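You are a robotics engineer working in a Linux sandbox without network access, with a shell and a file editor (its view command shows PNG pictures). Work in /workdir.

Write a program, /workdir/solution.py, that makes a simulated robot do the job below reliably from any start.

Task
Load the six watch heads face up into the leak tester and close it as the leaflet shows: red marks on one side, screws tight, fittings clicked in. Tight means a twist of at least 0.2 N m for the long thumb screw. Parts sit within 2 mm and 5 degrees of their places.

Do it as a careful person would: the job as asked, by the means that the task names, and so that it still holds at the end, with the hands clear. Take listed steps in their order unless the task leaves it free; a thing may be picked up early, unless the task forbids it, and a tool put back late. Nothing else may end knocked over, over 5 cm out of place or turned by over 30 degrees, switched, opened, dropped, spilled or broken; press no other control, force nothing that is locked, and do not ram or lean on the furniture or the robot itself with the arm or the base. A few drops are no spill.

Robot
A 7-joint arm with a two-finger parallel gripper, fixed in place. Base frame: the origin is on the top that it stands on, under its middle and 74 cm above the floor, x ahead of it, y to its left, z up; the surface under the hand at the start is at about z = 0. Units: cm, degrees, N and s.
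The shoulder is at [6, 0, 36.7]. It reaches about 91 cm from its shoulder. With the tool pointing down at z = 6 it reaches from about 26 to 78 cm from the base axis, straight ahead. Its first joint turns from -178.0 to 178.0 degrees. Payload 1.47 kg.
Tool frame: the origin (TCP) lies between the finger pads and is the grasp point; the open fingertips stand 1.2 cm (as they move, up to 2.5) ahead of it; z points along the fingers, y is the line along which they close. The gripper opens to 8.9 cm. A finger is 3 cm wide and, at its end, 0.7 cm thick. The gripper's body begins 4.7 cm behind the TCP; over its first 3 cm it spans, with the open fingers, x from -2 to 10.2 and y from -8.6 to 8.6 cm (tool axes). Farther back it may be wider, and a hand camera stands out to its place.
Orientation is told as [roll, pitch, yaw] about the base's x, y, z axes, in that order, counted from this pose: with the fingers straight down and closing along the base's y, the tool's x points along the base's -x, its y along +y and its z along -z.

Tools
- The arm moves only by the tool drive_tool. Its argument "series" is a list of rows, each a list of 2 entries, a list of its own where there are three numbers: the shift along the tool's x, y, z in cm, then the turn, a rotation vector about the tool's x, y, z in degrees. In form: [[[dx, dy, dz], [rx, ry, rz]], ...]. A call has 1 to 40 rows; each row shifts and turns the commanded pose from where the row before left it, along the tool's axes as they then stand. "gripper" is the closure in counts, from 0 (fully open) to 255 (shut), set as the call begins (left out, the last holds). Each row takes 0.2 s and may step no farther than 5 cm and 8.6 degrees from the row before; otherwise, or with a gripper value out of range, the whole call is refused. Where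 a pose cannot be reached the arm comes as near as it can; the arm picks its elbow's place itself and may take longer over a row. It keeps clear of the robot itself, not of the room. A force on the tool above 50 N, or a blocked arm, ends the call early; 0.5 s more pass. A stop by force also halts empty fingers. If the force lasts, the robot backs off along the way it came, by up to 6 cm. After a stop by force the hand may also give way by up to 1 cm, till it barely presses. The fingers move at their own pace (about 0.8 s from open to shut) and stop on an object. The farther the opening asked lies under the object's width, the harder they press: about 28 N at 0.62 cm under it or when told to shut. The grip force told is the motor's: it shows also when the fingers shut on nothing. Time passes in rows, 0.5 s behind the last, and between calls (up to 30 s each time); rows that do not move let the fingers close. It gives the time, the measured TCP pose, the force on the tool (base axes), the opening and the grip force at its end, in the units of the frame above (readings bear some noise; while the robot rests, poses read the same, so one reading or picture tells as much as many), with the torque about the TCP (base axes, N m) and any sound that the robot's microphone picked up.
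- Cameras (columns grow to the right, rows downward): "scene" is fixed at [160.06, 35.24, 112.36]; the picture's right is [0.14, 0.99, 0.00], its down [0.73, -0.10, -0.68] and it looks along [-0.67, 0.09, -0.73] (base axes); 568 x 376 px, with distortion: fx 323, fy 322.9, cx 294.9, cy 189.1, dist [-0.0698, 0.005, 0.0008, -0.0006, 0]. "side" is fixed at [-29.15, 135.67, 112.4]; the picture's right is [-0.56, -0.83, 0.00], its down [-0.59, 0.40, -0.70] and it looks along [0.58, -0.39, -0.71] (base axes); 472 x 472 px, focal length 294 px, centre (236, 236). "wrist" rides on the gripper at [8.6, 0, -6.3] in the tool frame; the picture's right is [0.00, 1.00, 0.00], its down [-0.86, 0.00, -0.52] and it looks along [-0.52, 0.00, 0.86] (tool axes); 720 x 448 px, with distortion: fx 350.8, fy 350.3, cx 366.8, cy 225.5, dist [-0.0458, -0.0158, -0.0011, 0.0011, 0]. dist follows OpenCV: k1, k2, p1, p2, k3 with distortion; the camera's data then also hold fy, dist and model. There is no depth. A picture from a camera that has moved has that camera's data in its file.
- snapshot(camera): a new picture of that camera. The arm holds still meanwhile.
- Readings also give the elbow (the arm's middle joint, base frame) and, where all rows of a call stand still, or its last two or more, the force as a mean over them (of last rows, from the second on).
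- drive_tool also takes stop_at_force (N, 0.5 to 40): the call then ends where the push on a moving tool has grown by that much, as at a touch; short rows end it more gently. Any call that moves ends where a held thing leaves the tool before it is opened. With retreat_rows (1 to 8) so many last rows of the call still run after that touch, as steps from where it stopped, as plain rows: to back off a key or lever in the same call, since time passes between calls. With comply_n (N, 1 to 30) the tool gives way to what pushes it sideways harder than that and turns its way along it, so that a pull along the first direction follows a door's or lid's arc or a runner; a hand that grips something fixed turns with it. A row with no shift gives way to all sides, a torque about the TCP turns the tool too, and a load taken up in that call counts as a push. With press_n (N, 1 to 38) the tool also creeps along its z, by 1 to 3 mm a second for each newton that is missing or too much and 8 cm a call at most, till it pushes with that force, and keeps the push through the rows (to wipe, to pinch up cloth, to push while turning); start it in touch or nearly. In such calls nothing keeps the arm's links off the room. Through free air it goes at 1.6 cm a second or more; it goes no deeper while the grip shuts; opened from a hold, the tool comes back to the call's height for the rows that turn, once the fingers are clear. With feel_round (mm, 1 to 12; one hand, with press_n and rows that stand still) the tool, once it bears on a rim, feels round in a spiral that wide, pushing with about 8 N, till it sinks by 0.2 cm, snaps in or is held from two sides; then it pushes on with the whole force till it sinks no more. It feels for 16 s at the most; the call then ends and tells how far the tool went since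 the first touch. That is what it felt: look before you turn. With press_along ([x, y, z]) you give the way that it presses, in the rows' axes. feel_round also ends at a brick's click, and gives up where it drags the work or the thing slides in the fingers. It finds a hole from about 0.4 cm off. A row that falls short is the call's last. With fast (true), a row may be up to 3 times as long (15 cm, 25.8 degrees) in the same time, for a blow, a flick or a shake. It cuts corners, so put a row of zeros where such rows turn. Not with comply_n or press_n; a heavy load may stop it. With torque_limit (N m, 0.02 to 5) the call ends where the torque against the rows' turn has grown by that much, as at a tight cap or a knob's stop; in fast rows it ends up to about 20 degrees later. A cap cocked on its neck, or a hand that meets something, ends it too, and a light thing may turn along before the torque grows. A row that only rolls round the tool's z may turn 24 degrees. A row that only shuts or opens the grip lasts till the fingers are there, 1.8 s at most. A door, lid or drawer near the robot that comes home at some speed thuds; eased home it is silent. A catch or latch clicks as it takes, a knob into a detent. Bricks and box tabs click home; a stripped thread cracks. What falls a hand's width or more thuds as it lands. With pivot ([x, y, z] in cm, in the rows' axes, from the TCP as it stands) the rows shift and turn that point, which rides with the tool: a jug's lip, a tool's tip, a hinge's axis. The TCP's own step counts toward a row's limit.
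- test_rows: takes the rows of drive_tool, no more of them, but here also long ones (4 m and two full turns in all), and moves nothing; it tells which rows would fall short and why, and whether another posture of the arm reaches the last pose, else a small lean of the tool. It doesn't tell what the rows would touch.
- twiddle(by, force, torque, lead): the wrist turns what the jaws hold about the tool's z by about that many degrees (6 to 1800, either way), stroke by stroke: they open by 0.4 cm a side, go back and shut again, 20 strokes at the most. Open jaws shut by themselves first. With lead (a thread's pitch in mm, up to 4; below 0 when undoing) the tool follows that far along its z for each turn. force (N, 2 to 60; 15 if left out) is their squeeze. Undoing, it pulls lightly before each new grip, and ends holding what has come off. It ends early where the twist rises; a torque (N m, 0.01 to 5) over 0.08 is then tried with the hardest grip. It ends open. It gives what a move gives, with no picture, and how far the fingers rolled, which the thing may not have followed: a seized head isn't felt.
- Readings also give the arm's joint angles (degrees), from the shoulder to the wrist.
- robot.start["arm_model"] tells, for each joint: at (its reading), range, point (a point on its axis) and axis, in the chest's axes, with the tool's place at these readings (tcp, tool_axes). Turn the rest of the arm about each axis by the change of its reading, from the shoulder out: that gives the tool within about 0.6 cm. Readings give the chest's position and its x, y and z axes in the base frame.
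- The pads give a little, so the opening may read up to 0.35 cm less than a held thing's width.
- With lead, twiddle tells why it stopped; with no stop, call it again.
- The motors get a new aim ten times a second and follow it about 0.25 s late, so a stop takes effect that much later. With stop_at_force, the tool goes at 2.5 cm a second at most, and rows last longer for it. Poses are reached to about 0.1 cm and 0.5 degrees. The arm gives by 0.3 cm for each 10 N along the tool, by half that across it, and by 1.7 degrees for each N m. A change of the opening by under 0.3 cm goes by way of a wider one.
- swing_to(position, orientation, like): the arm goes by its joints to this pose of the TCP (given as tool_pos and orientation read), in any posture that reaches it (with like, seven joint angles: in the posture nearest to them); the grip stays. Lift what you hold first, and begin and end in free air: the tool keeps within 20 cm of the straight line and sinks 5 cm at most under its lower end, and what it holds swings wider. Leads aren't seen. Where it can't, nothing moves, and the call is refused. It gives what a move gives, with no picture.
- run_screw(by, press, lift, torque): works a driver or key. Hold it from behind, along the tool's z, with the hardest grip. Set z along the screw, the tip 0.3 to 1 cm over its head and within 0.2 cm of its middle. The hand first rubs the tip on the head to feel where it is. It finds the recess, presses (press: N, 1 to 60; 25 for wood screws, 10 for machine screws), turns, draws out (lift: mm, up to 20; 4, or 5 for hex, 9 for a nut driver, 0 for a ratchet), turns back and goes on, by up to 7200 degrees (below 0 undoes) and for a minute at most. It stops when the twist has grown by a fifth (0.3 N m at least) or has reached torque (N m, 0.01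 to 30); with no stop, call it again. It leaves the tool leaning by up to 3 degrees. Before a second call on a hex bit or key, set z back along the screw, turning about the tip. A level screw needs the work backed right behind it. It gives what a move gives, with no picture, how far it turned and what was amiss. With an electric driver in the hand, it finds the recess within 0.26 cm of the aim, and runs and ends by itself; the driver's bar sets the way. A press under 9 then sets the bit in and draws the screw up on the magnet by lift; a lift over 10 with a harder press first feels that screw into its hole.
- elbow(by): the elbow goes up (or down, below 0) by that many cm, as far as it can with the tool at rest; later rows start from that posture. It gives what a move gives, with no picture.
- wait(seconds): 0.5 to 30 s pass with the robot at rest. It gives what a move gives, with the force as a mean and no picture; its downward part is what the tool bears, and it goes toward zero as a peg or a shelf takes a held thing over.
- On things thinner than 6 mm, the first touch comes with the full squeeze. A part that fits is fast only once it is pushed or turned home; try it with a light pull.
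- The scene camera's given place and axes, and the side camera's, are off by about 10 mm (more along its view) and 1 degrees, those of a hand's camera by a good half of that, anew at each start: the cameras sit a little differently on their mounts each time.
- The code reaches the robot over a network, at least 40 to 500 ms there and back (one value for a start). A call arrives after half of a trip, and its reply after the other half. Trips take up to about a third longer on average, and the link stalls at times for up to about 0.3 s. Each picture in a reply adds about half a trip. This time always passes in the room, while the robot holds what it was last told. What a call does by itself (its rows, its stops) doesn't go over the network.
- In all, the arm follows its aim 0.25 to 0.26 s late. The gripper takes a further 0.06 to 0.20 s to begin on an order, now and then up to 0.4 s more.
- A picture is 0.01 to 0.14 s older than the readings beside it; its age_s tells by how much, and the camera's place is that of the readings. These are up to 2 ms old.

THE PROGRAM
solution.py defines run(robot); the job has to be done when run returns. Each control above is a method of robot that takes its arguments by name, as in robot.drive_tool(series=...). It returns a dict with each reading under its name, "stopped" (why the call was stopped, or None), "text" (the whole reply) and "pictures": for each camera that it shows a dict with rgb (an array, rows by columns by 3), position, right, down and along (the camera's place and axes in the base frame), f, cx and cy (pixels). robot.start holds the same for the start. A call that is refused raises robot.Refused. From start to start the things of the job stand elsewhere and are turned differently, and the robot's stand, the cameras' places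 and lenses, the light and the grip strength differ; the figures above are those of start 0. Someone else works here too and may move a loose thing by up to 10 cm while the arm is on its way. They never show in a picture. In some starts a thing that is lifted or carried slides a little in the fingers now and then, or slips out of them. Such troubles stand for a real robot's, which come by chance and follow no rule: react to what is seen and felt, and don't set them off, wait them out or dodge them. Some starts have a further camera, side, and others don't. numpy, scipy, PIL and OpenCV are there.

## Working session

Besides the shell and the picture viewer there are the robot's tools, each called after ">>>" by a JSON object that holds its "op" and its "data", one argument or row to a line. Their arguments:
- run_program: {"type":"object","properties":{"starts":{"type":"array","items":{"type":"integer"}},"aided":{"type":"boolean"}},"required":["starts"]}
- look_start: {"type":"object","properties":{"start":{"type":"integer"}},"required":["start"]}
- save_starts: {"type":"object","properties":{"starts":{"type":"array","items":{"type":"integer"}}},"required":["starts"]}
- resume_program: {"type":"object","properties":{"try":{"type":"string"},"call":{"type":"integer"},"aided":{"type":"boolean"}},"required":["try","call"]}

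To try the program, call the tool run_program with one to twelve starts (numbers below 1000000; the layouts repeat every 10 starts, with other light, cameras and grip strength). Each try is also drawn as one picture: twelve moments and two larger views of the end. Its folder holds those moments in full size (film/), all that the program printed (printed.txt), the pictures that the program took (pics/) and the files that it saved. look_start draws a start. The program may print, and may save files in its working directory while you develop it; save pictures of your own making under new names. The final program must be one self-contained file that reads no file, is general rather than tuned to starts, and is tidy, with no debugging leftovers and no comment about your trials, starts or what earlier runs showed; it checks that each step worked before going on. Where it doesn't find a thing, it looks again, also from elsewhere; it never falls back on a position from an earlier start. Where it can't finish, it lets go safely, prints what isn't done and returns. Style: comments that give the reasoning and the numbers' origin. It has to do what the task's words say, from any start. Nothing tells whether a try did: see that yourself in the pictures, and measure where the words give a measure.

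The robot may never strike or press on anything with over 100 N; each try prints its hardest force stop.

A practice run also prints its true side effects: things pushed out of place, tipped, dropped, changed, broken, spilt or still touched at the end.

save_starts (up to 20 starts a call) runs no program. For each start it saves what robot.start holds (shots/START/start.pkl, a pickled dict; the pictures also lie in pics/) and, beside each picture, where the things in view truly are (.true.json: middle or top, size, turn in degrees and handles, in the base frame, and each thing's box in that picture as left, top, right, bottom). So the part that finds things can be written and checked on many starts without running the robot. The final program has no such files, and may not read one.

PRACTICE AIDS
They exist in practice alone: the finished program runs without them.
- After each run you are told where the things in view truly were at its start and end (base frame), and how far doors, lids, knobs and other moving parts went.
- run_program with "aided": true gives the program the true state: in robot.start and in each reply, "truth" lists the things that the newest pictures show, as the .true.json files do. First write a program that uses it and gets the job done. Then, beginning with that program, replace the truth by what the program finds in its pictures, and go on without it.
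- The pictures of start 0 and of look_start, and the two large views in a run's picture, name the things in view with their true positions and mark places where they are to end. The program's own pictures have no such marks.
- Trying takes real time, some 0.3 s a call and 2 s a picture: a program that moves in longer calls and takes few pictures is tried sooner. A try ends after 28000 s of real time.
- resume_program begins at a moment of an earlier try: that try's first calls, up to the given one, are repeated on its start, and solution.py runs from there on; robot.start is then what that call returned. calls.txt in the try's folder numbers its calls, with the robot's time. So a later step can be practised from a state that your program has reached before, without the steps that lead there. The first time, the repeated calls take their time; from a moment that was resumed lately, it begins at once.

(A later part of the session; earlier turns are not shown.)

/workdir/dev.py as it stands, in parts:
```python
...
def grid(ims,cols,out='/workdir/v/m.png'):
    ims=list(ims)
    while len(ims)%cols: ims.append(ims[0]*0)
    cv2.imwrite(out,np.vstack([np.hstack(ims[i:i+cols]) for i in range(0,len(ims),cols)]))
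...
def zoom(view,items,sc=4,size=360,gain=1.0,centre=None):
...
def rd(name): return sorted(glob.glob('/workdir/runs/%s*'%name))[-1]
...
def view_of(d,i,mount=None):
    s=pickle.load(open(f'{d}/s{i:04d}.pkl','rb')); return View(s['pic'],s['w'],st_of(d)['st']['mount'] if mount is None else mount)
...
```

```bash
cd /workdir && cat src/p7_job.py src/final_run.py src/devtail.py build.py dev.py e6.py sv.py; cat lg.sh sm.sh
```

```text
# ----------------------------------------------------------------------------------------
# The job
# ----------------------------------------------------------------------------------------

CLOSED = FLOOR + TUBE_HEIGHT - LID_UNDER        # the height of the lid's foot on the tube
SCREW_START, SCREW_SEAT = 2.3, 1.7              # a screw tip's height before and after turning
LEAD = 0.1                                      # an M6 thread's advance in a turn
TIGHT = 0.3                                     # N m: the 0.2 asked for, and half as much again


class Job(Handler):
    def __init__(self, robot):
        super().__init__(robot)
        self.screws = []                        # in the order of CORNERS

    @property
    def lid(self):
        return self.of_kind(LID)[0]

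    def next_part(self, kind):
        loose = [part for part in self.of_kind(kind) if not part.fitted]
        return min(loose, key=lambda part: apart(part.frame, self.base.frame))

    def install(self, part, holder, seat, insert):
        """Takes a part and has `insert` put it on its seat, a pose in the holder's frame.
        What slips, or what someone has moved, is looked for, and the step begins anew."""
        for _ in range(6):
            try:
                self.take(part, holder.frame @ seat)
                insert(holder.frame @ seat)
                return part
            except Lost as lost:
                note("LOST", lost.part.kind.name)
                if lost.part is holder:
                    self.put_back()
                    self.follow_tester(holder)
                else:
                    self.release(part.kind)
                    part.frame, part.fitted = self.hunt(part.kind, lost.places, part), False
        raise Trouble(f"the {part.kind.name} keeps getting away")

    def follow_tester(self, holder):
        """Finds the tester again by its base or its lid. All that sits in it went along."""
        frame = self.hunt(holder.kind, [holder.frame[:3, 3]], holder)
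        frame = upright((*frame[:2, 3], holder.frame[2, 3]), yaw_of(frame))
        shift = frame @ inverse(holder.frame)
        for part in [self.base] + [part for part in self.parts if part.fitted]:
            part.frame = shift @ part.frame

    def stack(self, part, seat, entry):
        """Sets a part on the base or on what stands there already."""
        def insert(goal):
            goal = self.bring(goal, entry, self.base)
            # A head that hangs on its pocket's rim mostly drops in once it is let go.
            if part.kind is HEAD:
                self.enter(goal, entry, TRIES[:4])
            elif not self.enter(goal, entry):
                raise Trouble(f"the {part.kind.name} does not go on")
            view = self.let_go(goal, self.base)
            if part.kind is not HEAD:           # what follows goes by its true place
                self.spot(part, view)

        return self.install(part, self.base, seat, insert)

    def in_pocket(self, head, seat, views):
        """Whether a head lies face up and flat; on the pocket's rim it would lean by 4 degrees."""
        goal = self.base.frame @ seat
        fit = self.measure(HEAD, goal, views, head)
        note("pocket", fit, fit.frame[:3, 3] - goal[:3, 3])
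        return fit.match > SURE and lean_of(fit.frame) < 3 and apart(fit.frame, goal) < 0.3

    def load_rack(self, level):
        """Puts a rack on its peg, which is 0.7 cm long, and a head in each pocket."""
        rack = self.stack(self.next_part(RACK), pose(UP * level), 0.7)
        seats = [inverse(self.base.frame) @ rack.frame @ pose(pocket) for pocket in POCKETS]
        heads = [self.stack(self.next_part(HEAD), seat, 0.3) for seat in seats]
        for _ in range(3):
            views = self.views_of(rack.frame[:3, 3], 20)
            amiss = [(head, seat) for head, seat in zip(heads, seats)
                     if not self.in_pocket(head, seat, views)]
            if not amiss:
                return
            for head, seat in amiss:
                head.frame = self.hunt(HEAD, [head.frame[:3, 3]], head)
                self.stack(head, seat, 0.3)
        raise Trouble("a watch head does not lie flat in its pocket")

    def put_tube(self):
        """It is lined up before it passes the upper rack, 4 cm over its seat."""
        self.stack(self.next_part(TUBE), pose(UP * FLOOR), 4.0)

    def put_lid(self):
        """Both frames have the red mark at -x, so the marks come to one side."""
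        self.stack(self.lid, pose(UP * CLOSED), LID_UNDER)

    def drop_screw(self, screw, corner):
        """Leads a screw through the lid and lets it go just over its bush: a held screw jerks
        the hand when the thread takes it."""
        def insert(hole):
            hole = self.bring(hole, 1.2, self.lid)
            if not self.enter(hole, 1.2):
                raise Trouble("a screw does not go through the lid")
            bush = pose(carry(self.base.frame, (*corner, SCREW_START)), hole[:3, :3])
            self.steer(raised(bush, 0.45))
            self.let_go(bush, self.lid)

        return self.install(screw, self.lid, pose((*corner, LID_TOP - 1.2)), insert)

    def put_screws(self):
        for corner in CORNERS:
            self.screws.append(self.drop_screw(self.next_part(SCREW), corner))

    def twist(self, screw, degrees):
        """Turns a screw in by so many degrees at most. Tells how far the fingers rolled and at
        what torque they stopped, and measures the screw's new height."""
        arm = self.arm
        # Gripped high, so that the fingertips end clear of the lid.
        grasp = GRIPS[SCREW].tool(upright(screw.frame[:3, 3] + UP * 0.4),
                                  azimuth(screw.frame[:3, 3]) + 180, 0)
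        self.reach_for(screw, grasp)
        rolled, stop = 0, ""
        while rolled < degrees - 6 and not stop:
            arm.call("twiddle", by=min(degrees - rolled, 1800), lead=10 * LEAD, torque=TIGHT)
            rolled += max(arm.reply.get("fingers rolled", 0), 1)
            stop = arm.reply["stopped"] or ""
        arm.rise(3, pace=1.0)
        arm.unwind()
        arm.swing(raised(grasp, 6))
        screw.frame = raised(screw.frame, -LEAD * rolled / 720)     # between still and driven
        self.spot(screw, self.look(), HEIGHT)
        note("TURNED", rolled, stop, screw.frame[2, 3])
        told = [float(number) for number in re.findall(r"([\d.]+) N m", stop)]
        return rolled, TIGHT if "torque asked" in stop else min(told, default=0)

    def drive_screw(self, number, degrees):
        """Turns a screw until it is tight, or by so many degrees if that is less than the six
        turns that it needs. One that spins on its bush without sinking is put in afresh."""
        screw = self.screws[number]
        for enough in (TIGHT, TIGHT, 0.25, 0.22):       # a weak grip may slip short of TIGHT
            before = screw.frame[2, 3]
            rolled, torque = self.twist(screw, degrees)
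            height = screw.frame[2, 3]
            if torque >= enough:
                if height > SCREW_SEAT + 0.3:
                    raise Trouble("a screw jams before it is home")
                return
            if degrees - 6 <= rolled and degrees < 2160 and before - height > 0.25:
                return
            if rolled > 1440 and height > SCREW_START - 0.15:
                self.drop_screw(screw, CORNERS[number])
        raise Trouble("a screw does not come tight")

    def tighten(self):
        """Crosswise, and the first only once the one across from it holds the lid level.
        A screw may ease those before it, so these are tried once more."""
        self.drive_screw(0, 1900)
        for number in (1, 0, 2, 3, 1, 0, 2):
            self.drive_screw(number, 2900)

    def press(self, feel):
        """Pushes the held fitting down with 18 N, which overcomes its catch. The arm gives
        0.03 cm for each newton, so rising by that much takes the push off again."""
        arm = self.arm
        arm.call("drive_tool", series=[STILL] * 10, press_n=18,
                 press_along=(-arm.tool[2, :3]).tolist(), **({"feel_round": 3} if feel else {}))
        arm.rise(0.03 * arm.force[2], pace=0.1)
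        arm.aim = arm.tool

    def click_in(self, kind, x, foot, depth):
        """Presses a fitting into the socket at `x` on the lid, where its foot ends at the height
        `foot`, `depth` under the socket's mouth. It is in when it withstands a light pull."""
        arm = self.arm

        def insert(goal):
            goal = self.bring(goal, depth, self.lid)
            for offset in TRIES[:6]:
                arm.sounds.clear()
                self.steer(shifted(goal, offset + UP * (depth + 0.35)))
                self.sink(goal, 0.3)
                for _ in range(2):
                    if "snap" not in arm.sounds:
                        # Feeling round finds the hole, but drags the tester once it is found.
                        self.press(feel=self.over(goal) > 0.3)
                home = "snap" in arm.sounds or self.over(goal) < 0.15
                note("pressed", self.held_frame()[:3, 3] - goal[:3, 3], arm.sounds)
                arm.rise(depth + 0.8, pace=0.1, stop_at_force=4)
                self.check_held()
                if home and arm.reply["stopped"]:
                    return self.let_go(goal, self.lid)
                self.see_in_hand()
            raise Trouble(f"the {kind.name} does not click in")

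        self.spot(self.lid, self.look())
        self.install(self.next_part(kind), self.lid, pose((x, 0, foot)), insert)

    def steps(self):
        """The leaflet's steps. The pump goes into the socket with the black collar and the
        valve into the one with the red collar, beside the red mark."""
        return [("finding the tester", self.find_base),
                ("finding the parts", self.survey),
                ("the lower rack and its three heads", lambda: self.load_rack(FLOOR)),
                ("the upper rack and its three heads", lambda: self.load_rack(FLOOR + RACK_STEP)),
                ("the tube", self.put_tube),
                ("the lid", self.put_lid),
                ("putting in the screws", self.put_screws),
                ("tightening the screws", self.tighten),
                ("the pump", lambda: self.click_in(PUMP, 4, 1.85, 0.75)),
                ("the bleed valve", lambda: self.click_in(VALVE, -4, 1.85, 0.75)),
                ("the gauge", lambda: self.click_in(GAUGE, 0, 2.3, 0.9))]

    def withdraw(self):
        """Leaves nothing in the hand, and the hand clear. A part that cannot be put back is
        lowered until it bears, and let go there."""
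        if self.held:
            try:
                self.put_back()
            except Trouble:
                if self.arm.width > 0.2:
                    self.arm.rise(-self.held_frame()[2, 3], pace=0.3, stop_at_force=4)
                self.release(self.held.kind)
        self.arm.rise(10, rest=1)


def run(robot):
    job = Job(robot)
    steps = job.steps()
    try:
        while steps:
            steps[0][1]()
            steps.pop(0)
    except (Trouble, robot.Refused) as trouble:
        print(f"Stopped: {trouble}.")
    job.withdraw()
    if steps:
        print("Not done: " + "; ".join(name for name, _ in steps) + ".")
    else:
        print("The leak tester is loaded and closed.")


# ---- dev ----
import pickle, base64, traceback, time
np.set_printoptions(suppress=True, precision=2, linewidth=200)
BYNAME = {k.name: k for k in (BASE, RACK, HEAD, TUBE, LID, SCREW, PUMP, VALVE, GAUGE)}
def note(*a):
    def f(x):
        if isinstance(x, Fit): return f'<{x.frame[:3,3]} y{yaw_of(x.frame):.1f} l{lean_of(x.frame):.1f} m{x.match:.2f} n{x.count}>'
        if isinstance(x, float): return f'{x:.2f}'
        return str(x)
    LOG.append('# ' + ' '.join(map(f, a)))
LOG = []; SEEN = {}
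class Proxy:
    def __init__(s, r, n=0): s.r = r; s.start = r.start; s.Refused = r.Refused; s.n = n; s.w = r.start.get('grip_width'); s.last = r.start
    def __getattr__(s, name):
        def call(**k):
            rep = getattr(s.r, name)(**k); s.n += 1
            kk = {a: (len(b) if a == 'series' else b) for a, b in k.items() if a not in ('press_along', 'position', 'orientation', 'like')}
            if name == 'snapshot':
                pickle.dump(dict(pic=rep['pictures'][k['camera']], w=s.w), open(f's{s.n:04d}.pkl', 'wb'))
                LOG.append(f'{s.n} snap')
                tr = rep.get('truth') or []
                for t in (tr['things'] if isinstance(tr, dict) else tr):
                    c = np.r_[t['centre'], (t.get('tilt') or 0) / 10, (t.get('yaw') or 0) * ('screw' in t['name'])]; old = SEEN.setdefault(t['name'], [])
                    if not any(np.linalg.norm(c - o) < 0.15 for o in old) and t.get('tilt') is not None and 'plug' not in t['name']:
                        old.append(c)
                        if s.n > 30 or len(old) > 1 and ('base' in t['name'] or 'board' in t['name']): LOG.append(f"#T {t['name']} {t['centre']} yaw {t.get('yaw')} tilt {t.get('tilt')} z {t.get('foot_top_z')}")
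            elif 'tool_pos' in rep:
                s.w = rep['grip_width']; s.last = rep
                extra = [l for l in rep['text'].split('\n') if not l.startswith(('time', 'tool_pos', 'orientation', 'ft_force', 'wrist_torque', 'grip_width', 'finger_force', 'joint angles', 'elbow', 'chest', 'mean force', 'joints allow'))]
                LOG.append(f"{s.n} {name[:5]} {kk} t{rep['time']:.0f} p{rep['tool_pos']} o{rep['orientation']} F{rep['ft_force']} T{rep['wrist_torque']} w{rep['grip_width']} q{[round(x) for x in rep['joint angles']]} {' | '.join(extra)}".replace("'", '').replace(', ', ',').replace('series: ', 'n').replace('stop_at_force: ', 'sf').replace('gripper: ', 'g').replace('the force on the tool changed by as much as was asked; the commanded pose now lies on the rows line,as far along as the tool got', 'SF').replace('out of reach,approached as far as the arm can', 'OOR'))
            else: LOG.append(f"{s.n} {name} {rep['text']}")
            return rep
        return call
def dump(job, k):
    def plain(v):
        if isinstance(v, Part): return ('PART', id(v), {**v.__dict__, 'kind': v.kind.name})
        if isinstance(v, list): return [plain(x) for x in v]
        return v
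    st = {a: plain(v) for a, v in job.__dict__.items() if a != 'arm'}
    pickle.dump(dict(st=st, aim=job.arm.aim, k=k, n=job.arm.robot.n, last={a: b for a, b in job.arm.robot.last.items() if a not in ('pictures', 'truth')}), open(f'state{k:02d}.pkl', 'wb'))
def restore(job, S):
    seen = {}
    def live(v):
        if isinstance(v, tuple) and v and isinstance(v[0], str) and v[0] == 'PART':
            if v[1] not in seen:
                p = Part.__new__(Part); p.__dict__.update(v[2]); p.kind = BYNAME[v[2]['kind']]; seen[v[1]] = p
            return seen[v[1]]
        if isinstance(v, list): return [live(x) for x in v]
        return v
    for a, v in S['st'].items(): setattr(job, a, live(v))
    if 'unknown' not in S['st']: job.unknown = TRAY
    job.arm.aim = S['aim']
def run(robot):
    S = pickle.loads(base64.b64decode(STATE)) if STATE else None
    if S: robot.start.update({a: b for a, b in S['last'].items() if a not in robot.start})
    job = Job(Proxy(robot, S['n'] if S else 0))
    if S: restore(job, S)
    try:
        steps = job.steps()
        for k in range(S['k'] if S else 0, min(len(steps), STOP)):
            dump(job, k)
            note('=== STEP', k, steps[k][0], 'call', job.arm.robot.n)
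            steps[k][1]()
            if k == 1: note('mount', job.mount[:3, 3], turn_vector(job.mount[:3, :3]), 'base', job.base.frame[:3, 3], yaw_of(job.base.frame), [(p.kind.name[-5:], p.frame[:2, 3].round(1).tolist()) for p in job.parts])
        dump(job, min(len(steps), STOP))
        experiment(job)
        if STOP >= len(steps): job.withdraw(); job.look(); print('ALL DONE', [l for l in LOG if 'LOST' in l or 'SLIP' in l or 'UNTW' in l].__len__())
    except Exception:
        LOG.append(traceback.format_exc()); print(LOG[max(i for i, l in enumerate(LOG) if 'STEP' in l or i == 0)], traceback.format_exc()[-160:])
        try:
            job.look(); job.withdraw(); job.look()
        except Exception: pass
    finally:
        open('log.txt', 'w').write('\n'.join(LOG) + '\n')
def experiment(job): pass
"""build.py [final] [stop=K] [state=runs/X/stateKK.pkl] [exp=file.py]"""
import sys,glob,base64,pickle
a=dict(x.split('=') if '=' in x else (x,1) for x in sys.argv[1:])
s=''.join(open(f).read() for f in sorted(glob.glob('/workdir/src/p[0-9]*.py')))
if 'final' in a:
    import re
    s=re.sub(r'\n *note\(.*\)(?=\n)','',s)+open('/workdir/src/final_run.py').read()
else:
    s+=open('/workdir/src/devtail.py').read()
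    st=''
    if 'state' in a:
        b=open(a['state'],'rb').read(); st=base64.b64encode(b).decode(); print('resume at call',pickle.loads(b)['n'])
    s+=f"STATE={st!r}\nSTOP={a.get('stop',99)}\n"
    if 'exp' in a: s+=open(a['exp']).read()
compile(s,'solution.py','exec')
open('/workdir/solution.py','w').write(s)
import pickle,glob,time
exec(''.join(open(f).read() for f in sorted(glob.glob('/workdir/src/p[0-9]*.py'))))
def note(*a): pass
np.set_printoptions(suppress=True,precision=3,linewidth=160)
def loadviews(d,mount=None):
    mount=np.eye(4) if mount is None else mount
    S=[pickle.load(open(f,'rb')) for f in sorted(glob.glob(d+'/s[0-9]*.pkl'))]
    return [View(s['pic'],s['w'],mount) for s in S]
def show(f): return f'{f.frame[:3,3]} yaw {yaw_of(f.frame):.2f} lean {lean_of(f.frame):.2f} match {f.match:.2f} n {f.count}'
def overlay(view,items,sc=2,crop=None,blockers=()):
    im=cv2.resize(view.rgb[:,:,::-1].astype(np.uint8),None,fx=sc,fy=sc,interpolation=cv2.INTER_CUBIC)
    allq=[]
    for o,fr in items:
        rows=o.seen_from(carry(inverse(fr),view.camera[:3,3])); q=view.project(carry(fr,rows[:,:3])); allq.append(q[q[:,0]>-999])
        for p in ((q+.5)*sc-.5): cv2.circle(im,(int(round(p[0])),int(round(p[1]))),1,(255,0,255),-1)
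        pts,seen,ac,n=view.edges(o,fr,2,blockers)
        for p in ((seen+.5)*sc-.5): cv2.circle(im,(int(round(p[0])),int(round(p[1]))),1,(0,255,0),-1)
    if crop:
        c=(np.vstack(allq).mean(0)*sc).astype(int); c=np.clip(c,crop//2,np.array(im.shape[1::-1])-crop//2)
        im=im[c[1]-crop//2:c[1]+crop//2,c[0]-crop//2:c[0]+crop//2]
    return im
def grid(ims,cols,out='/workdir/v/m.png'):
    ims=list(ims)
    while len(ims)%cols: ims.append(ims[0]*0)
    cv2.imwrite(out,np.vstack([np.hstack(ims[i:i+cols]) for i in range(0,len(ims),cols)]))
def rundir(n): return glob.glob('/workdir/runs/%03d_*'%n)[0]
def state(n,k=None):
    return pickle.load(open(sorted(glob.glob(rundir(n)+'/state%s.pkl'%('*' if k is None else '%02d'%k)))[-1],'rb'))
def rv(n,i,mount=None):
    s=pickle.load(open(f'{rundir(n)}/s{i:04d}.pkl','rb')); return View(s['pic'],s['w'],state(n)['st']['mount'] if mount is None else mount)
def zoom(view,items,sc=4,size=360,gain=1.0,centre=None):
    v=View(view.lens,view.width,view.mount)
    c=view.project(np.array([items[0][1][:3,3]+UP*1 if centre is None else centre]))[0]
    M=np.array([[sc,0,size/2-sc*c[0]],[0,sc,size/2-sc*c[1]]])
    im=cv2.warpAffine((255*(view.rgb[:,:,::-1]/255)**(1/gain)).astype(np.uint8),M,(size,size),flags=cv2.INTER_CUBIC)
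    for o,fr in items:
        rows=o.seen_from(carry(inverse(fr),view.camera[:3,3])); q=view.project(carry(fr,rows[:,:3]))
        for p in (q-c)*sc+size/2:
            if abs(p).max()<5000: cv2.circle(im,(int(round(p[0])),int(round(p[1]))),1,(255,0,255),-1)
        pts,seen,ac,n=view.edges(o,fr,2,())
        for p in (seen-c)*sc+size/2: cv2.circle(im,(int(round(p[0])),int(round(p[1]))),1,(0,255,0),-1)
    return im
import re
def rd(name): return sorted(glob.glob('/workdir/runs/%s*'%name))[-1]
def st_of(d,k=None): return pickle.load(open(sorted(glob.glob(d+'/state%s.pkl'%('*' if k is None else '%02d'%k)))[-1],'rb'))
def view_of(d,i,mount=None):
    s=pickle.load(open(f'{d}/s{i:04d}.pkl','rb')); return View(s['pic'],s['w'],st_of(d)['st']['mount'] if mount is None else mount)
def helds(d):
    """(kind, view, frame before the fit, call) for each first in-hand look"""
    kinds={k.name:k for k in KINDS}; out=[]; first=False
    for l in open(d+'/log.txt'):
        l=l.strip()
        if re.fullmatch(r'\d+ snap',l): last=int(l.split()[0])
        m=re.match(r'# spot (.*) <',l)
        if m and m.group(1) in kinds: kind=kinds[m.group(1)]; first=True
        m=re.match(r'# held <\[([^]]*)\] y(\S+) .*> \[([^]]*)\]',l)
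        if m and first:
            first=False; v=view_of(d,last); p=np.array(m.group(1).split(),float); dd=np.array(m.group(3).split(),float)
            ac=v.tool[:3,1]; p=p-dd@np.array([np.cross(ac,UP),ac,UP])
            out.append((kind,v,upright(p,float(m.group(2))),last))
    return out
def experiment(job):
    note('=== STEP exp')
    B = job.base.frame
    for kind, xy, h, dp in ((HEAD, (-6, -15), 6, 70), (HEAD, (0, -12), 2.1, 0), (VALVE, (6, -18), 5, 30), (GAUGE, (5, -12), 5, 20), (SCREW, (-3, -19), 4, 15), (PUMP, (14, -15), 3, 10)):
        part = job.next_part(kind); job.take(part, part.frame)
        place = carry(B, (*xy, 0))
        tool = hand_pose(place, azimuth(place) + 180, min(polar(job.arm.aim)[4] + dp, 55))
        tool = shifted(tool, place + UP * h - carry(tool @ job.in_hand, (0, 0, 0)))
        job.travel(tool); job.release(kind); job.parts.remove(part)
    for xy, d in (((0, -15), 28), ((8, -15), 28), ((-4, -16), 20), ((6, -15), 20), ((14, -15), 20)):
        job.views_of(carry(B, (*xy, 1)), d)
import sys,pickle,cv2,numpy as np,glob
# sv.py run cols scale crop(l,t,r,b or -) numbers...
d=sorted(glob.glob('/workdir/runs/%s*'%sys.argv[1]))[-1]; cols=int(sys.argv[2]); sc=float(sys.argv[3]); crop=sys.argv[4]
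ims=[]
for n in sys.argv[5:]:
    im=pickle.load(open(f'{d}/s{int(n):04d}.pkl','rb'))['pic']['rgb'][:,:,::-1]
    if crop!='-':
        l,t,r,b=map(int,crop.split(',')); im=im[t:b,l:r]
    im=cv2.resize(im,None,fx=sc,fy=sc,interpolation=cv2.INTER_CUBIC if sc>1 else cv2.INTER_AREA).copy()
    cv2.putText(im,n,(4,16),0,.55,(0,255,255),2); ims.append(im)
while len(ims)%cols: ims.append(ims[0]*0)
cv2.imwrite('/workdir/v/m.png',np.vstack([np.hstack(ims[i:i+cols]) for i in range(0,len(ims),cols)]))
# lg.sh [run] : compact log
d=$(ls -d /workdir/runs/${1:-}* | tail -1); echo $d
sed -e 's/ T\[[^]]*\]//' -e 's/ q\[[^]]*\]//' -e 's/ t[0-9]* p/ p/' -e 's/the force on the tool changed by as much as was asked; the commanded pose now lies on the rows line,as far along as the tool got/SF/' $d/log.txt
# summary of a batch
for d in /workdir/runs/$1*; do echo "== $(basename $d) last: $(grep STEP $d/log.txt | tail -1)"; sh /workdir/lg.sh $(basename $d) | grep -E 'SLIP|LOST|UNTW|closer.*ZZ|leant|passed its limit|blocked|drive.*OOR|thud|crack|Trouble|Error' | sed -e 's/array(//g' | cut -c1-190; done
```

```bash
cd /workdir && ls runs/025_start36 | head -80 && sh lg.sh 025 | tail -60 | cut -c1-200
```

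```text
calls.txt
film
film.png
log.txt
pics
printed.txt
s0032.pkl
s0045.pkl
s0057.pkl
s0073.pkl
s0085.pkl
s0096.pkl
s0108.pkl
s0110.pkl
s0112.pkl
s0115.pkl
s0118.pkl
s0121.pkl
s0124.pkl
s0127.pkl
s0130.pkl
s0137.pkl
solution.py
state02.pkl
87 drive {n1} p[35.97,-16.4,11.53] o[0.2,0.4,149.9] F[0.3,0.0,-0.4] w3.76 
88 drive {n7,sf6} p[35.96,-16.42,8.95] o[0.2,0.4,149.9] F[-0.1,-0.1,0.2] w3.76 
89 drive {n1,g255} p[35.97,-16.44,8.96] o[0.2,0.5,149.8] F[-0.6,0.6,0.3] w2.55 
90 drive {n8} p[35.96,-16.3,16.03] o[0.3,0.5,149.9] F[0.3,0.0,0.5] w2.55 
91 drive {n13} p[52.1,9.61,11.78] o[0.3,15.4,-168.6] F[0.1,0.0,-0.2] w2.54 
92 drive {n1,g147} p[52.09,9.57,11.81] o[0.3,15.4,-168.6] F[-0.7,-0.7,-0.1] w3.73 
93 drive {n3} p[52.07,9.58,14.39] o[0.3,15.4,-168.6] F[0.4,-1.6,0.1] w3.73 
94 drive {n3,g0} p[52.07,9.64,18.35] o[0.3,15.0,-168.5] F[-0.4,0.0,-0.3] w8.88 
# plan hand pump 20.56
95 drive {n16} p[20.06,-9.31,11.93] o[0.7,-19.5,179.3] F[0.1,-0.2,-0.4] w8.88 
96 snap
#T fittings board [27.5, -5.0, 3.2] yaw -180.0 tilt 0 z [0.0, 6.3]
# spot hand pump <[19.97 -9.46  0.8 ] y-0.0 l0.0 m0.77 n101> [-0.09  0.05  0.  ]
97 drive {n1,g154} p[20.05,-9.31,11.92] o[0.7,-19.5,179.3] F[0.2,-0.1,0.6] w3.57 
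98 drive {n1} p[20.02,-9.3,8.45] o[0.6,-19.6,179.3] F[0.3,-0.1,0.3] w3.57 
99 drive {n7,sf6} p[19.98,-9.33,5.87] o[0.7,-19.5,179.3] F[0.4,-0.2,0.4] w3.57 
100 drive {n1,g255} p[19.97,-9.34,5.86] o[0.7,-19.5,179.3] F[-0.2,-0.4,0.1] w1.99 
101 drive {n3} p[19.94,-9.25,7.9] o[0.6,-19.5,179.4] F[0.4,0.2,-1.2] w1.99 
102 drive {n10} p[36.35,5.96,7.96] o[0.4,-9.9,-169.4] F[0.1,0.0,-0.4] w1.99 
103 drive {n1,g154} p[36.34,5.96,7.94] o[0.5,-9.9,-169.4] F[0.5,0.2,0.0] w3.52 
104 drive {n3} p[36.33,5.87,10.4] o[0.5,-9.8,-169.5] F[0.0,0.0,0.1] w3.52 
105 drive {n3,g0} p[36.33,5.91,14.42] o[0.5,-9.8,-169.4] F[0.2,0.1,-0.4] w8.86 
106 drive {n9} p[51.85,6.82,19.58] o[0.4,14.8,-137.5] F[-0.9,-0.4,-0.3] w8.86 
107 elbow {by: 20} p[51.85,6.82,19.59] o[0.4,14.8,-137.5] F[0.2,-0.1,-0.7] w8.86 OOR: row 1
108 snap
#T long thumb screw [52.2, 10.3, 0.9] yaw -82.0 tilt 80 z [-1.3, 3.1]
#T red bleed valve [47.6, 0.3, 0.9] yaw 142.0 tilt 90 z [-0.2, 1.9]
#T black hand pump [24.1, 15.1, 1.0] yaw -14.0 tilt 90 z [-0.7, 2.7]
#T leak tester base [51.0, -9.0, 1.2] yaw 180.0 tilt 0 z [0.0, 2.4]
109 drive {n12} p[52.12,5.6,19.61] o[0.2,15.6,152.5] F[-0.2,-0.1,0.0] w8.86 
110 snap
111 drive {n12} p[43.91,6.87,19.58] o[0.4,15.1,-136.0] F[-0.5,-0.1,0.8] w8.86 
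112 snap
113 drive {n12} p[44.07,5.59,19.5] o[0.1,15.4,154.1] F[-0.4,0.7,0.1] w8.86 
114 elbow {by: 20} p[44.07,5.59,19.5] o[0.1,15.4,154.1] F[-0.3,0.1,-0.7] w8.86 OOR: row 1
115 snap
116 drive {n12} p[54.31,6.25,11.94] o[0.6,15.1,-137.0] F[-0.3,-0.1,-0.2] w8.86 
117 elbow {by: 20} p[54.31,6.2,11.9] o[0.5,15.1,-137.1] F[0.3,0.3,0.1] w8.86 OOR: row 1
118 snap
#T chamber parts board [78.0, -6.5, 0.3] yaw -178.0 tilt 0 z [0.0, 0.6]
119 drive {n12} p[54.12,7.52,11.95] o[0.2,15.6,152.9] F[-0.3,0.4,0.6] w8.86 
120 elbow {by: 20} p[54.12,7.53,11.95] o[0.1,15.6,152.9] F[-0.7,-0.5,-0.1] w8.86 OOR: row 1
121 snap
122 drive {n12} p[44.27,5.27,11.87] o[0.6,15.1,-136.4] F[-0.3,0.0,-0.3] w8.86 
123 elbow {by: 20} p[44.29,5.27,11.88] o[0.6,15.1,-136.5] F[0.7,-0.2,0.1] w8.86 OOR: row 1
124 snap
125 drive {n12} p[44.07,6.55,11.82] o[0.2,15.6,153.6] F[0.8,0.1,0.7] w8.86 
126 elbow {by: 20} p[44.08,6.55,11.83] o[0.2,15.6,153.6] F[-0.3,0.2,-0.1] w8.86 OOR: row 1
127 snap
128 drive {n13} p[36.31,5.24,11.84] o[0.5,14.9,-134.1] F[-0.5,-0.1,0.4] w8.86 
129 elbow {by: 20} p[36.32,5.24,11.84] o[0.5,14.9,-134.1] F[0.5,0.3,-0.1] w8.86 OOR: row 1
130 snap
131 drive {n12} p[36.12,6.47,11.85] o[0.2,15.5,155.7] F[-0.2,0.2,0.3] w8.86 
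132 elbow {by: 20} p[36.1,6.49,11.84] o[0.2,15.4,155.8] F[0.3,-0.9,-0.2] w8.86 OOR: row 1
# UNTWIST [-102.7, 6.3, 107.5, 163.9, -73.0, 14.1, 99.2]
133 drive {n7} p[35.9,6.65,35.9] o[0.1,15.5,155.8] F[0.1,-0.3,-0.4] w8.86 
134 swing {} p[35.98,6.41,36.03] o[0.2,14.9,156.1] F[-0.4,-0.3,0.8] w8.86 
135 drive {n10} p[36.04,6.44,11.84] o[0.0,15.2,155.9] F[0.1,-0.8,-0.3] w8.86 
136 elbow {by: 20} p[36.04,6.44,11.84] o[0.0,15.2,155.9] F[-0.3,-0.9,0.3] w8.86 OOR: row 1
137 snap
```

```bash
cd /workdir && python3 sv.py 025 2 1.3 - 108 115 118 121 124 137; grep '#T' runs/025_start36/log.txt
```

```text
#T round watch rack [84.9, 1.5, 1.8] yaw -178.0 tilt 0 z [0.6, 3.0]
#T round watch rack [70.5, 1.0, 1.8] yaw -178.0 tilt 0 z [0.6, 3.0]
#T clear chamber tube [70.0, -13.6, 3.1] yaw -178.0 tilt 0 z [0.6, 5.6]
#T blue chamber lid [85.6, -13.1, 2.2] yaw -178.0 tilt 0 z [0.6, 3.8]
#T sealed watch head [35.0, 5.2, 1.5] yaw -110.0 tilt 0 z [1.0, 2.1]
#T sealed watch head [27.5, 5.2, 1.5] yaw -87.0 tilt 0 z [1.0, 2.1]
#T sealed watch head [20.0, 5.2, 1.5] yaw -64.0 tilt 0 z [1.0, 2.1]
#T sealed watch head [35.0, -1.8, 1.5] yaw -41.0 tilt 0 z [1.0, 2.1]
#T sealed watch head [27.5, -1.8, 1.5] yaw -18.0 tilt 0 z [1.0, 2.1]
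#T sealed watch head [20.0, -1.8, 1.5] yaw 5.0 tilt 0 z [1.0, 2.1]
#T long thumb screw [35.9, -16.5, 4.4] yaw -180.0 tilt 0 z [0.8, 7.9]
#T long thumb screw [30.3, -16.5, 4.4] yaw -180.0 tilt 0 z [0.8, 7.9]
#T long thumb screw [24.7, -16.5, 4.4] yaw -180.0 tilt 0 z [0.8, 7.9]
#T pressure gauge [27.5, -9.5, 2.4] yaw -180.0 tilt 0 z [0.8, 4.0]
#T red bleed valve [35.0, -9.5, 2.3] yaw -180.0 tilt 0 z [0.8, 3.7]
#T black hand pump [20.0, -9.5, 4.8] yaw -180.0 tilt 0 z [0.8, 8.7]
#T sealed watch head [61.7, 5.3, 0.9] yaw -152.0 tilt 166 z [-0.2, 2.1]
#T long thumb screw [35.9, -16.5, 4.4] yaw 180.0 tilt 0 z [0.8, 7.9]
#T long thumb screw [30.3, -16.5, 4.4] yaw 180.0 tilt 0 z [0.8, 7.9]
#T long thumb screw [24.7, -16.5, 4.4] yaw 180.0 tilt 0 z [0.8, 7.9]
#T sealed watch head [51.0, 3.4, 0.5] yaw -119.0 tilt 0 z [0.0, 1.1]
#T long thumb screw [19.1, -16.5, 4.4] yaw 180.0 tilt 0 z [0.8, 7.9]
#T long thumb screw [19.1, -16.5, 4.4] yaw -180.0 tilt 0 z [0.8, 7.9]
#T red bleed valve [43.5, 3.6, 0.9] yaw 153.0 tilt 90 z [-0.1, 1.9]
#T sealed watch head [51.7, 4.0, 0.5] yaw -118.0 tilt 0 z [0.0, 1.1]
#T pressure gauge [51.1, 0.6, 2.2] yaw -149.0 tilt 161 z [-0.3, 4.7]
#T red bleed valve [41.3, 5.6, 0.9] yaw 1.0 tilt 90 z [-0.4, 2.2]
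#T fittings board [27.5, -5.0, 3.2] yaw -180.0 tilt 0 z [0.0, 6.3]
#T long thumb screw [52.2, 10.3, 0.9] yaw -82.0 tilt 80 z [-1.3, 3.1]
#T red bleed valve [47.6, 0.3, 0.9] yaw 142.0 tilt 90 z [-0.2, 1.9]
#T black hand pump [24.1, 15.1, 1.0] yaw -14.0 tilt 90 z [-0.7, 2.7]
#T leak tester base [51.0, -9.0, 1.2] yaw 180.0 tilt 0 z [0.0, 2.4]
#T chamber parts board [78.0, -6.5, 0.3] yaw -178.0 tilt 0 z [0.0, 0.6]
```

View /workdir/v/m.png

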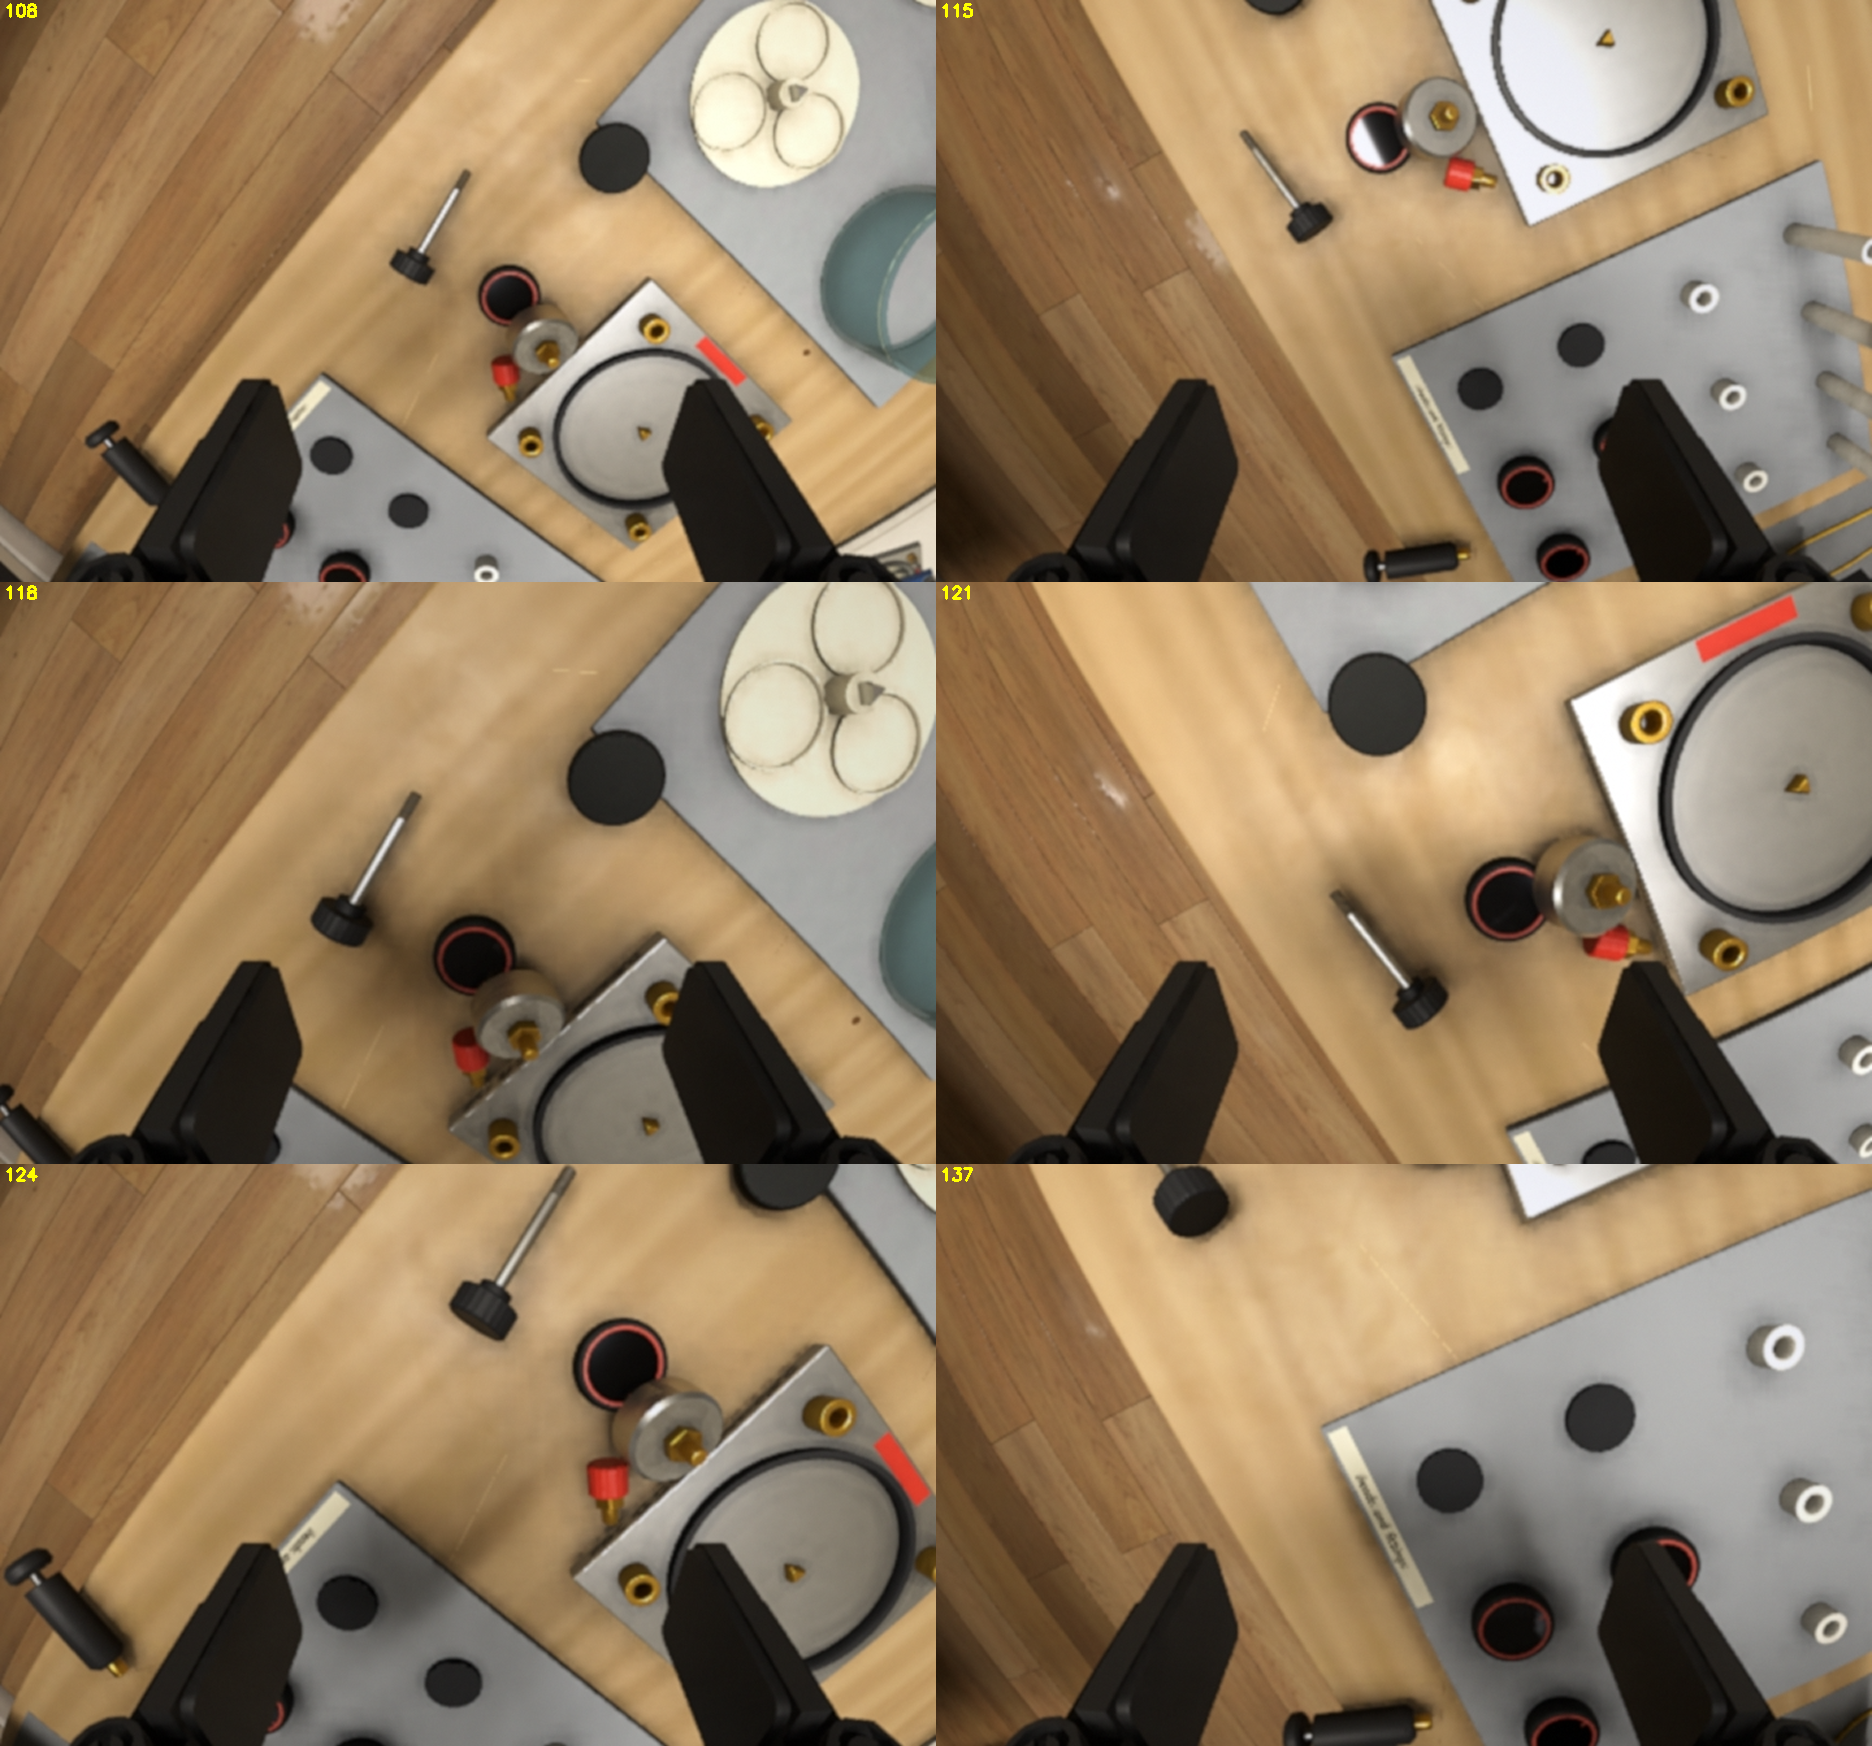

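```bash
cd /workdir && cat > t1.py <<'E'
exec(open('dev.py').read())
d=rd('025')
V={i:view_of(d,i) for i in (108,110,112,115,118,121,124,127,130,137)}
def z(v,c,sc=5,size=460,gain=1.5):
    return zoom(v,[],sc,size,gain,np.array(c))
grid([z(V[118],(52.2,10.3,.9),3.3),z(V[121],(52.2,10.3,.9),3.3),z(V[124],(24.1,15.1,1),4),z(V[137],(24.1,15.1,1),4),
      z(V[121],(51.1,.6,2.2),4),z(V[124],(51.1,.6,2.2),4),z(V[124],(47.6,.3,.9),6),z(V[127],(47.6,.3,.9),6)],4)
E
python3 t1.py
```

```text
(no output)
```

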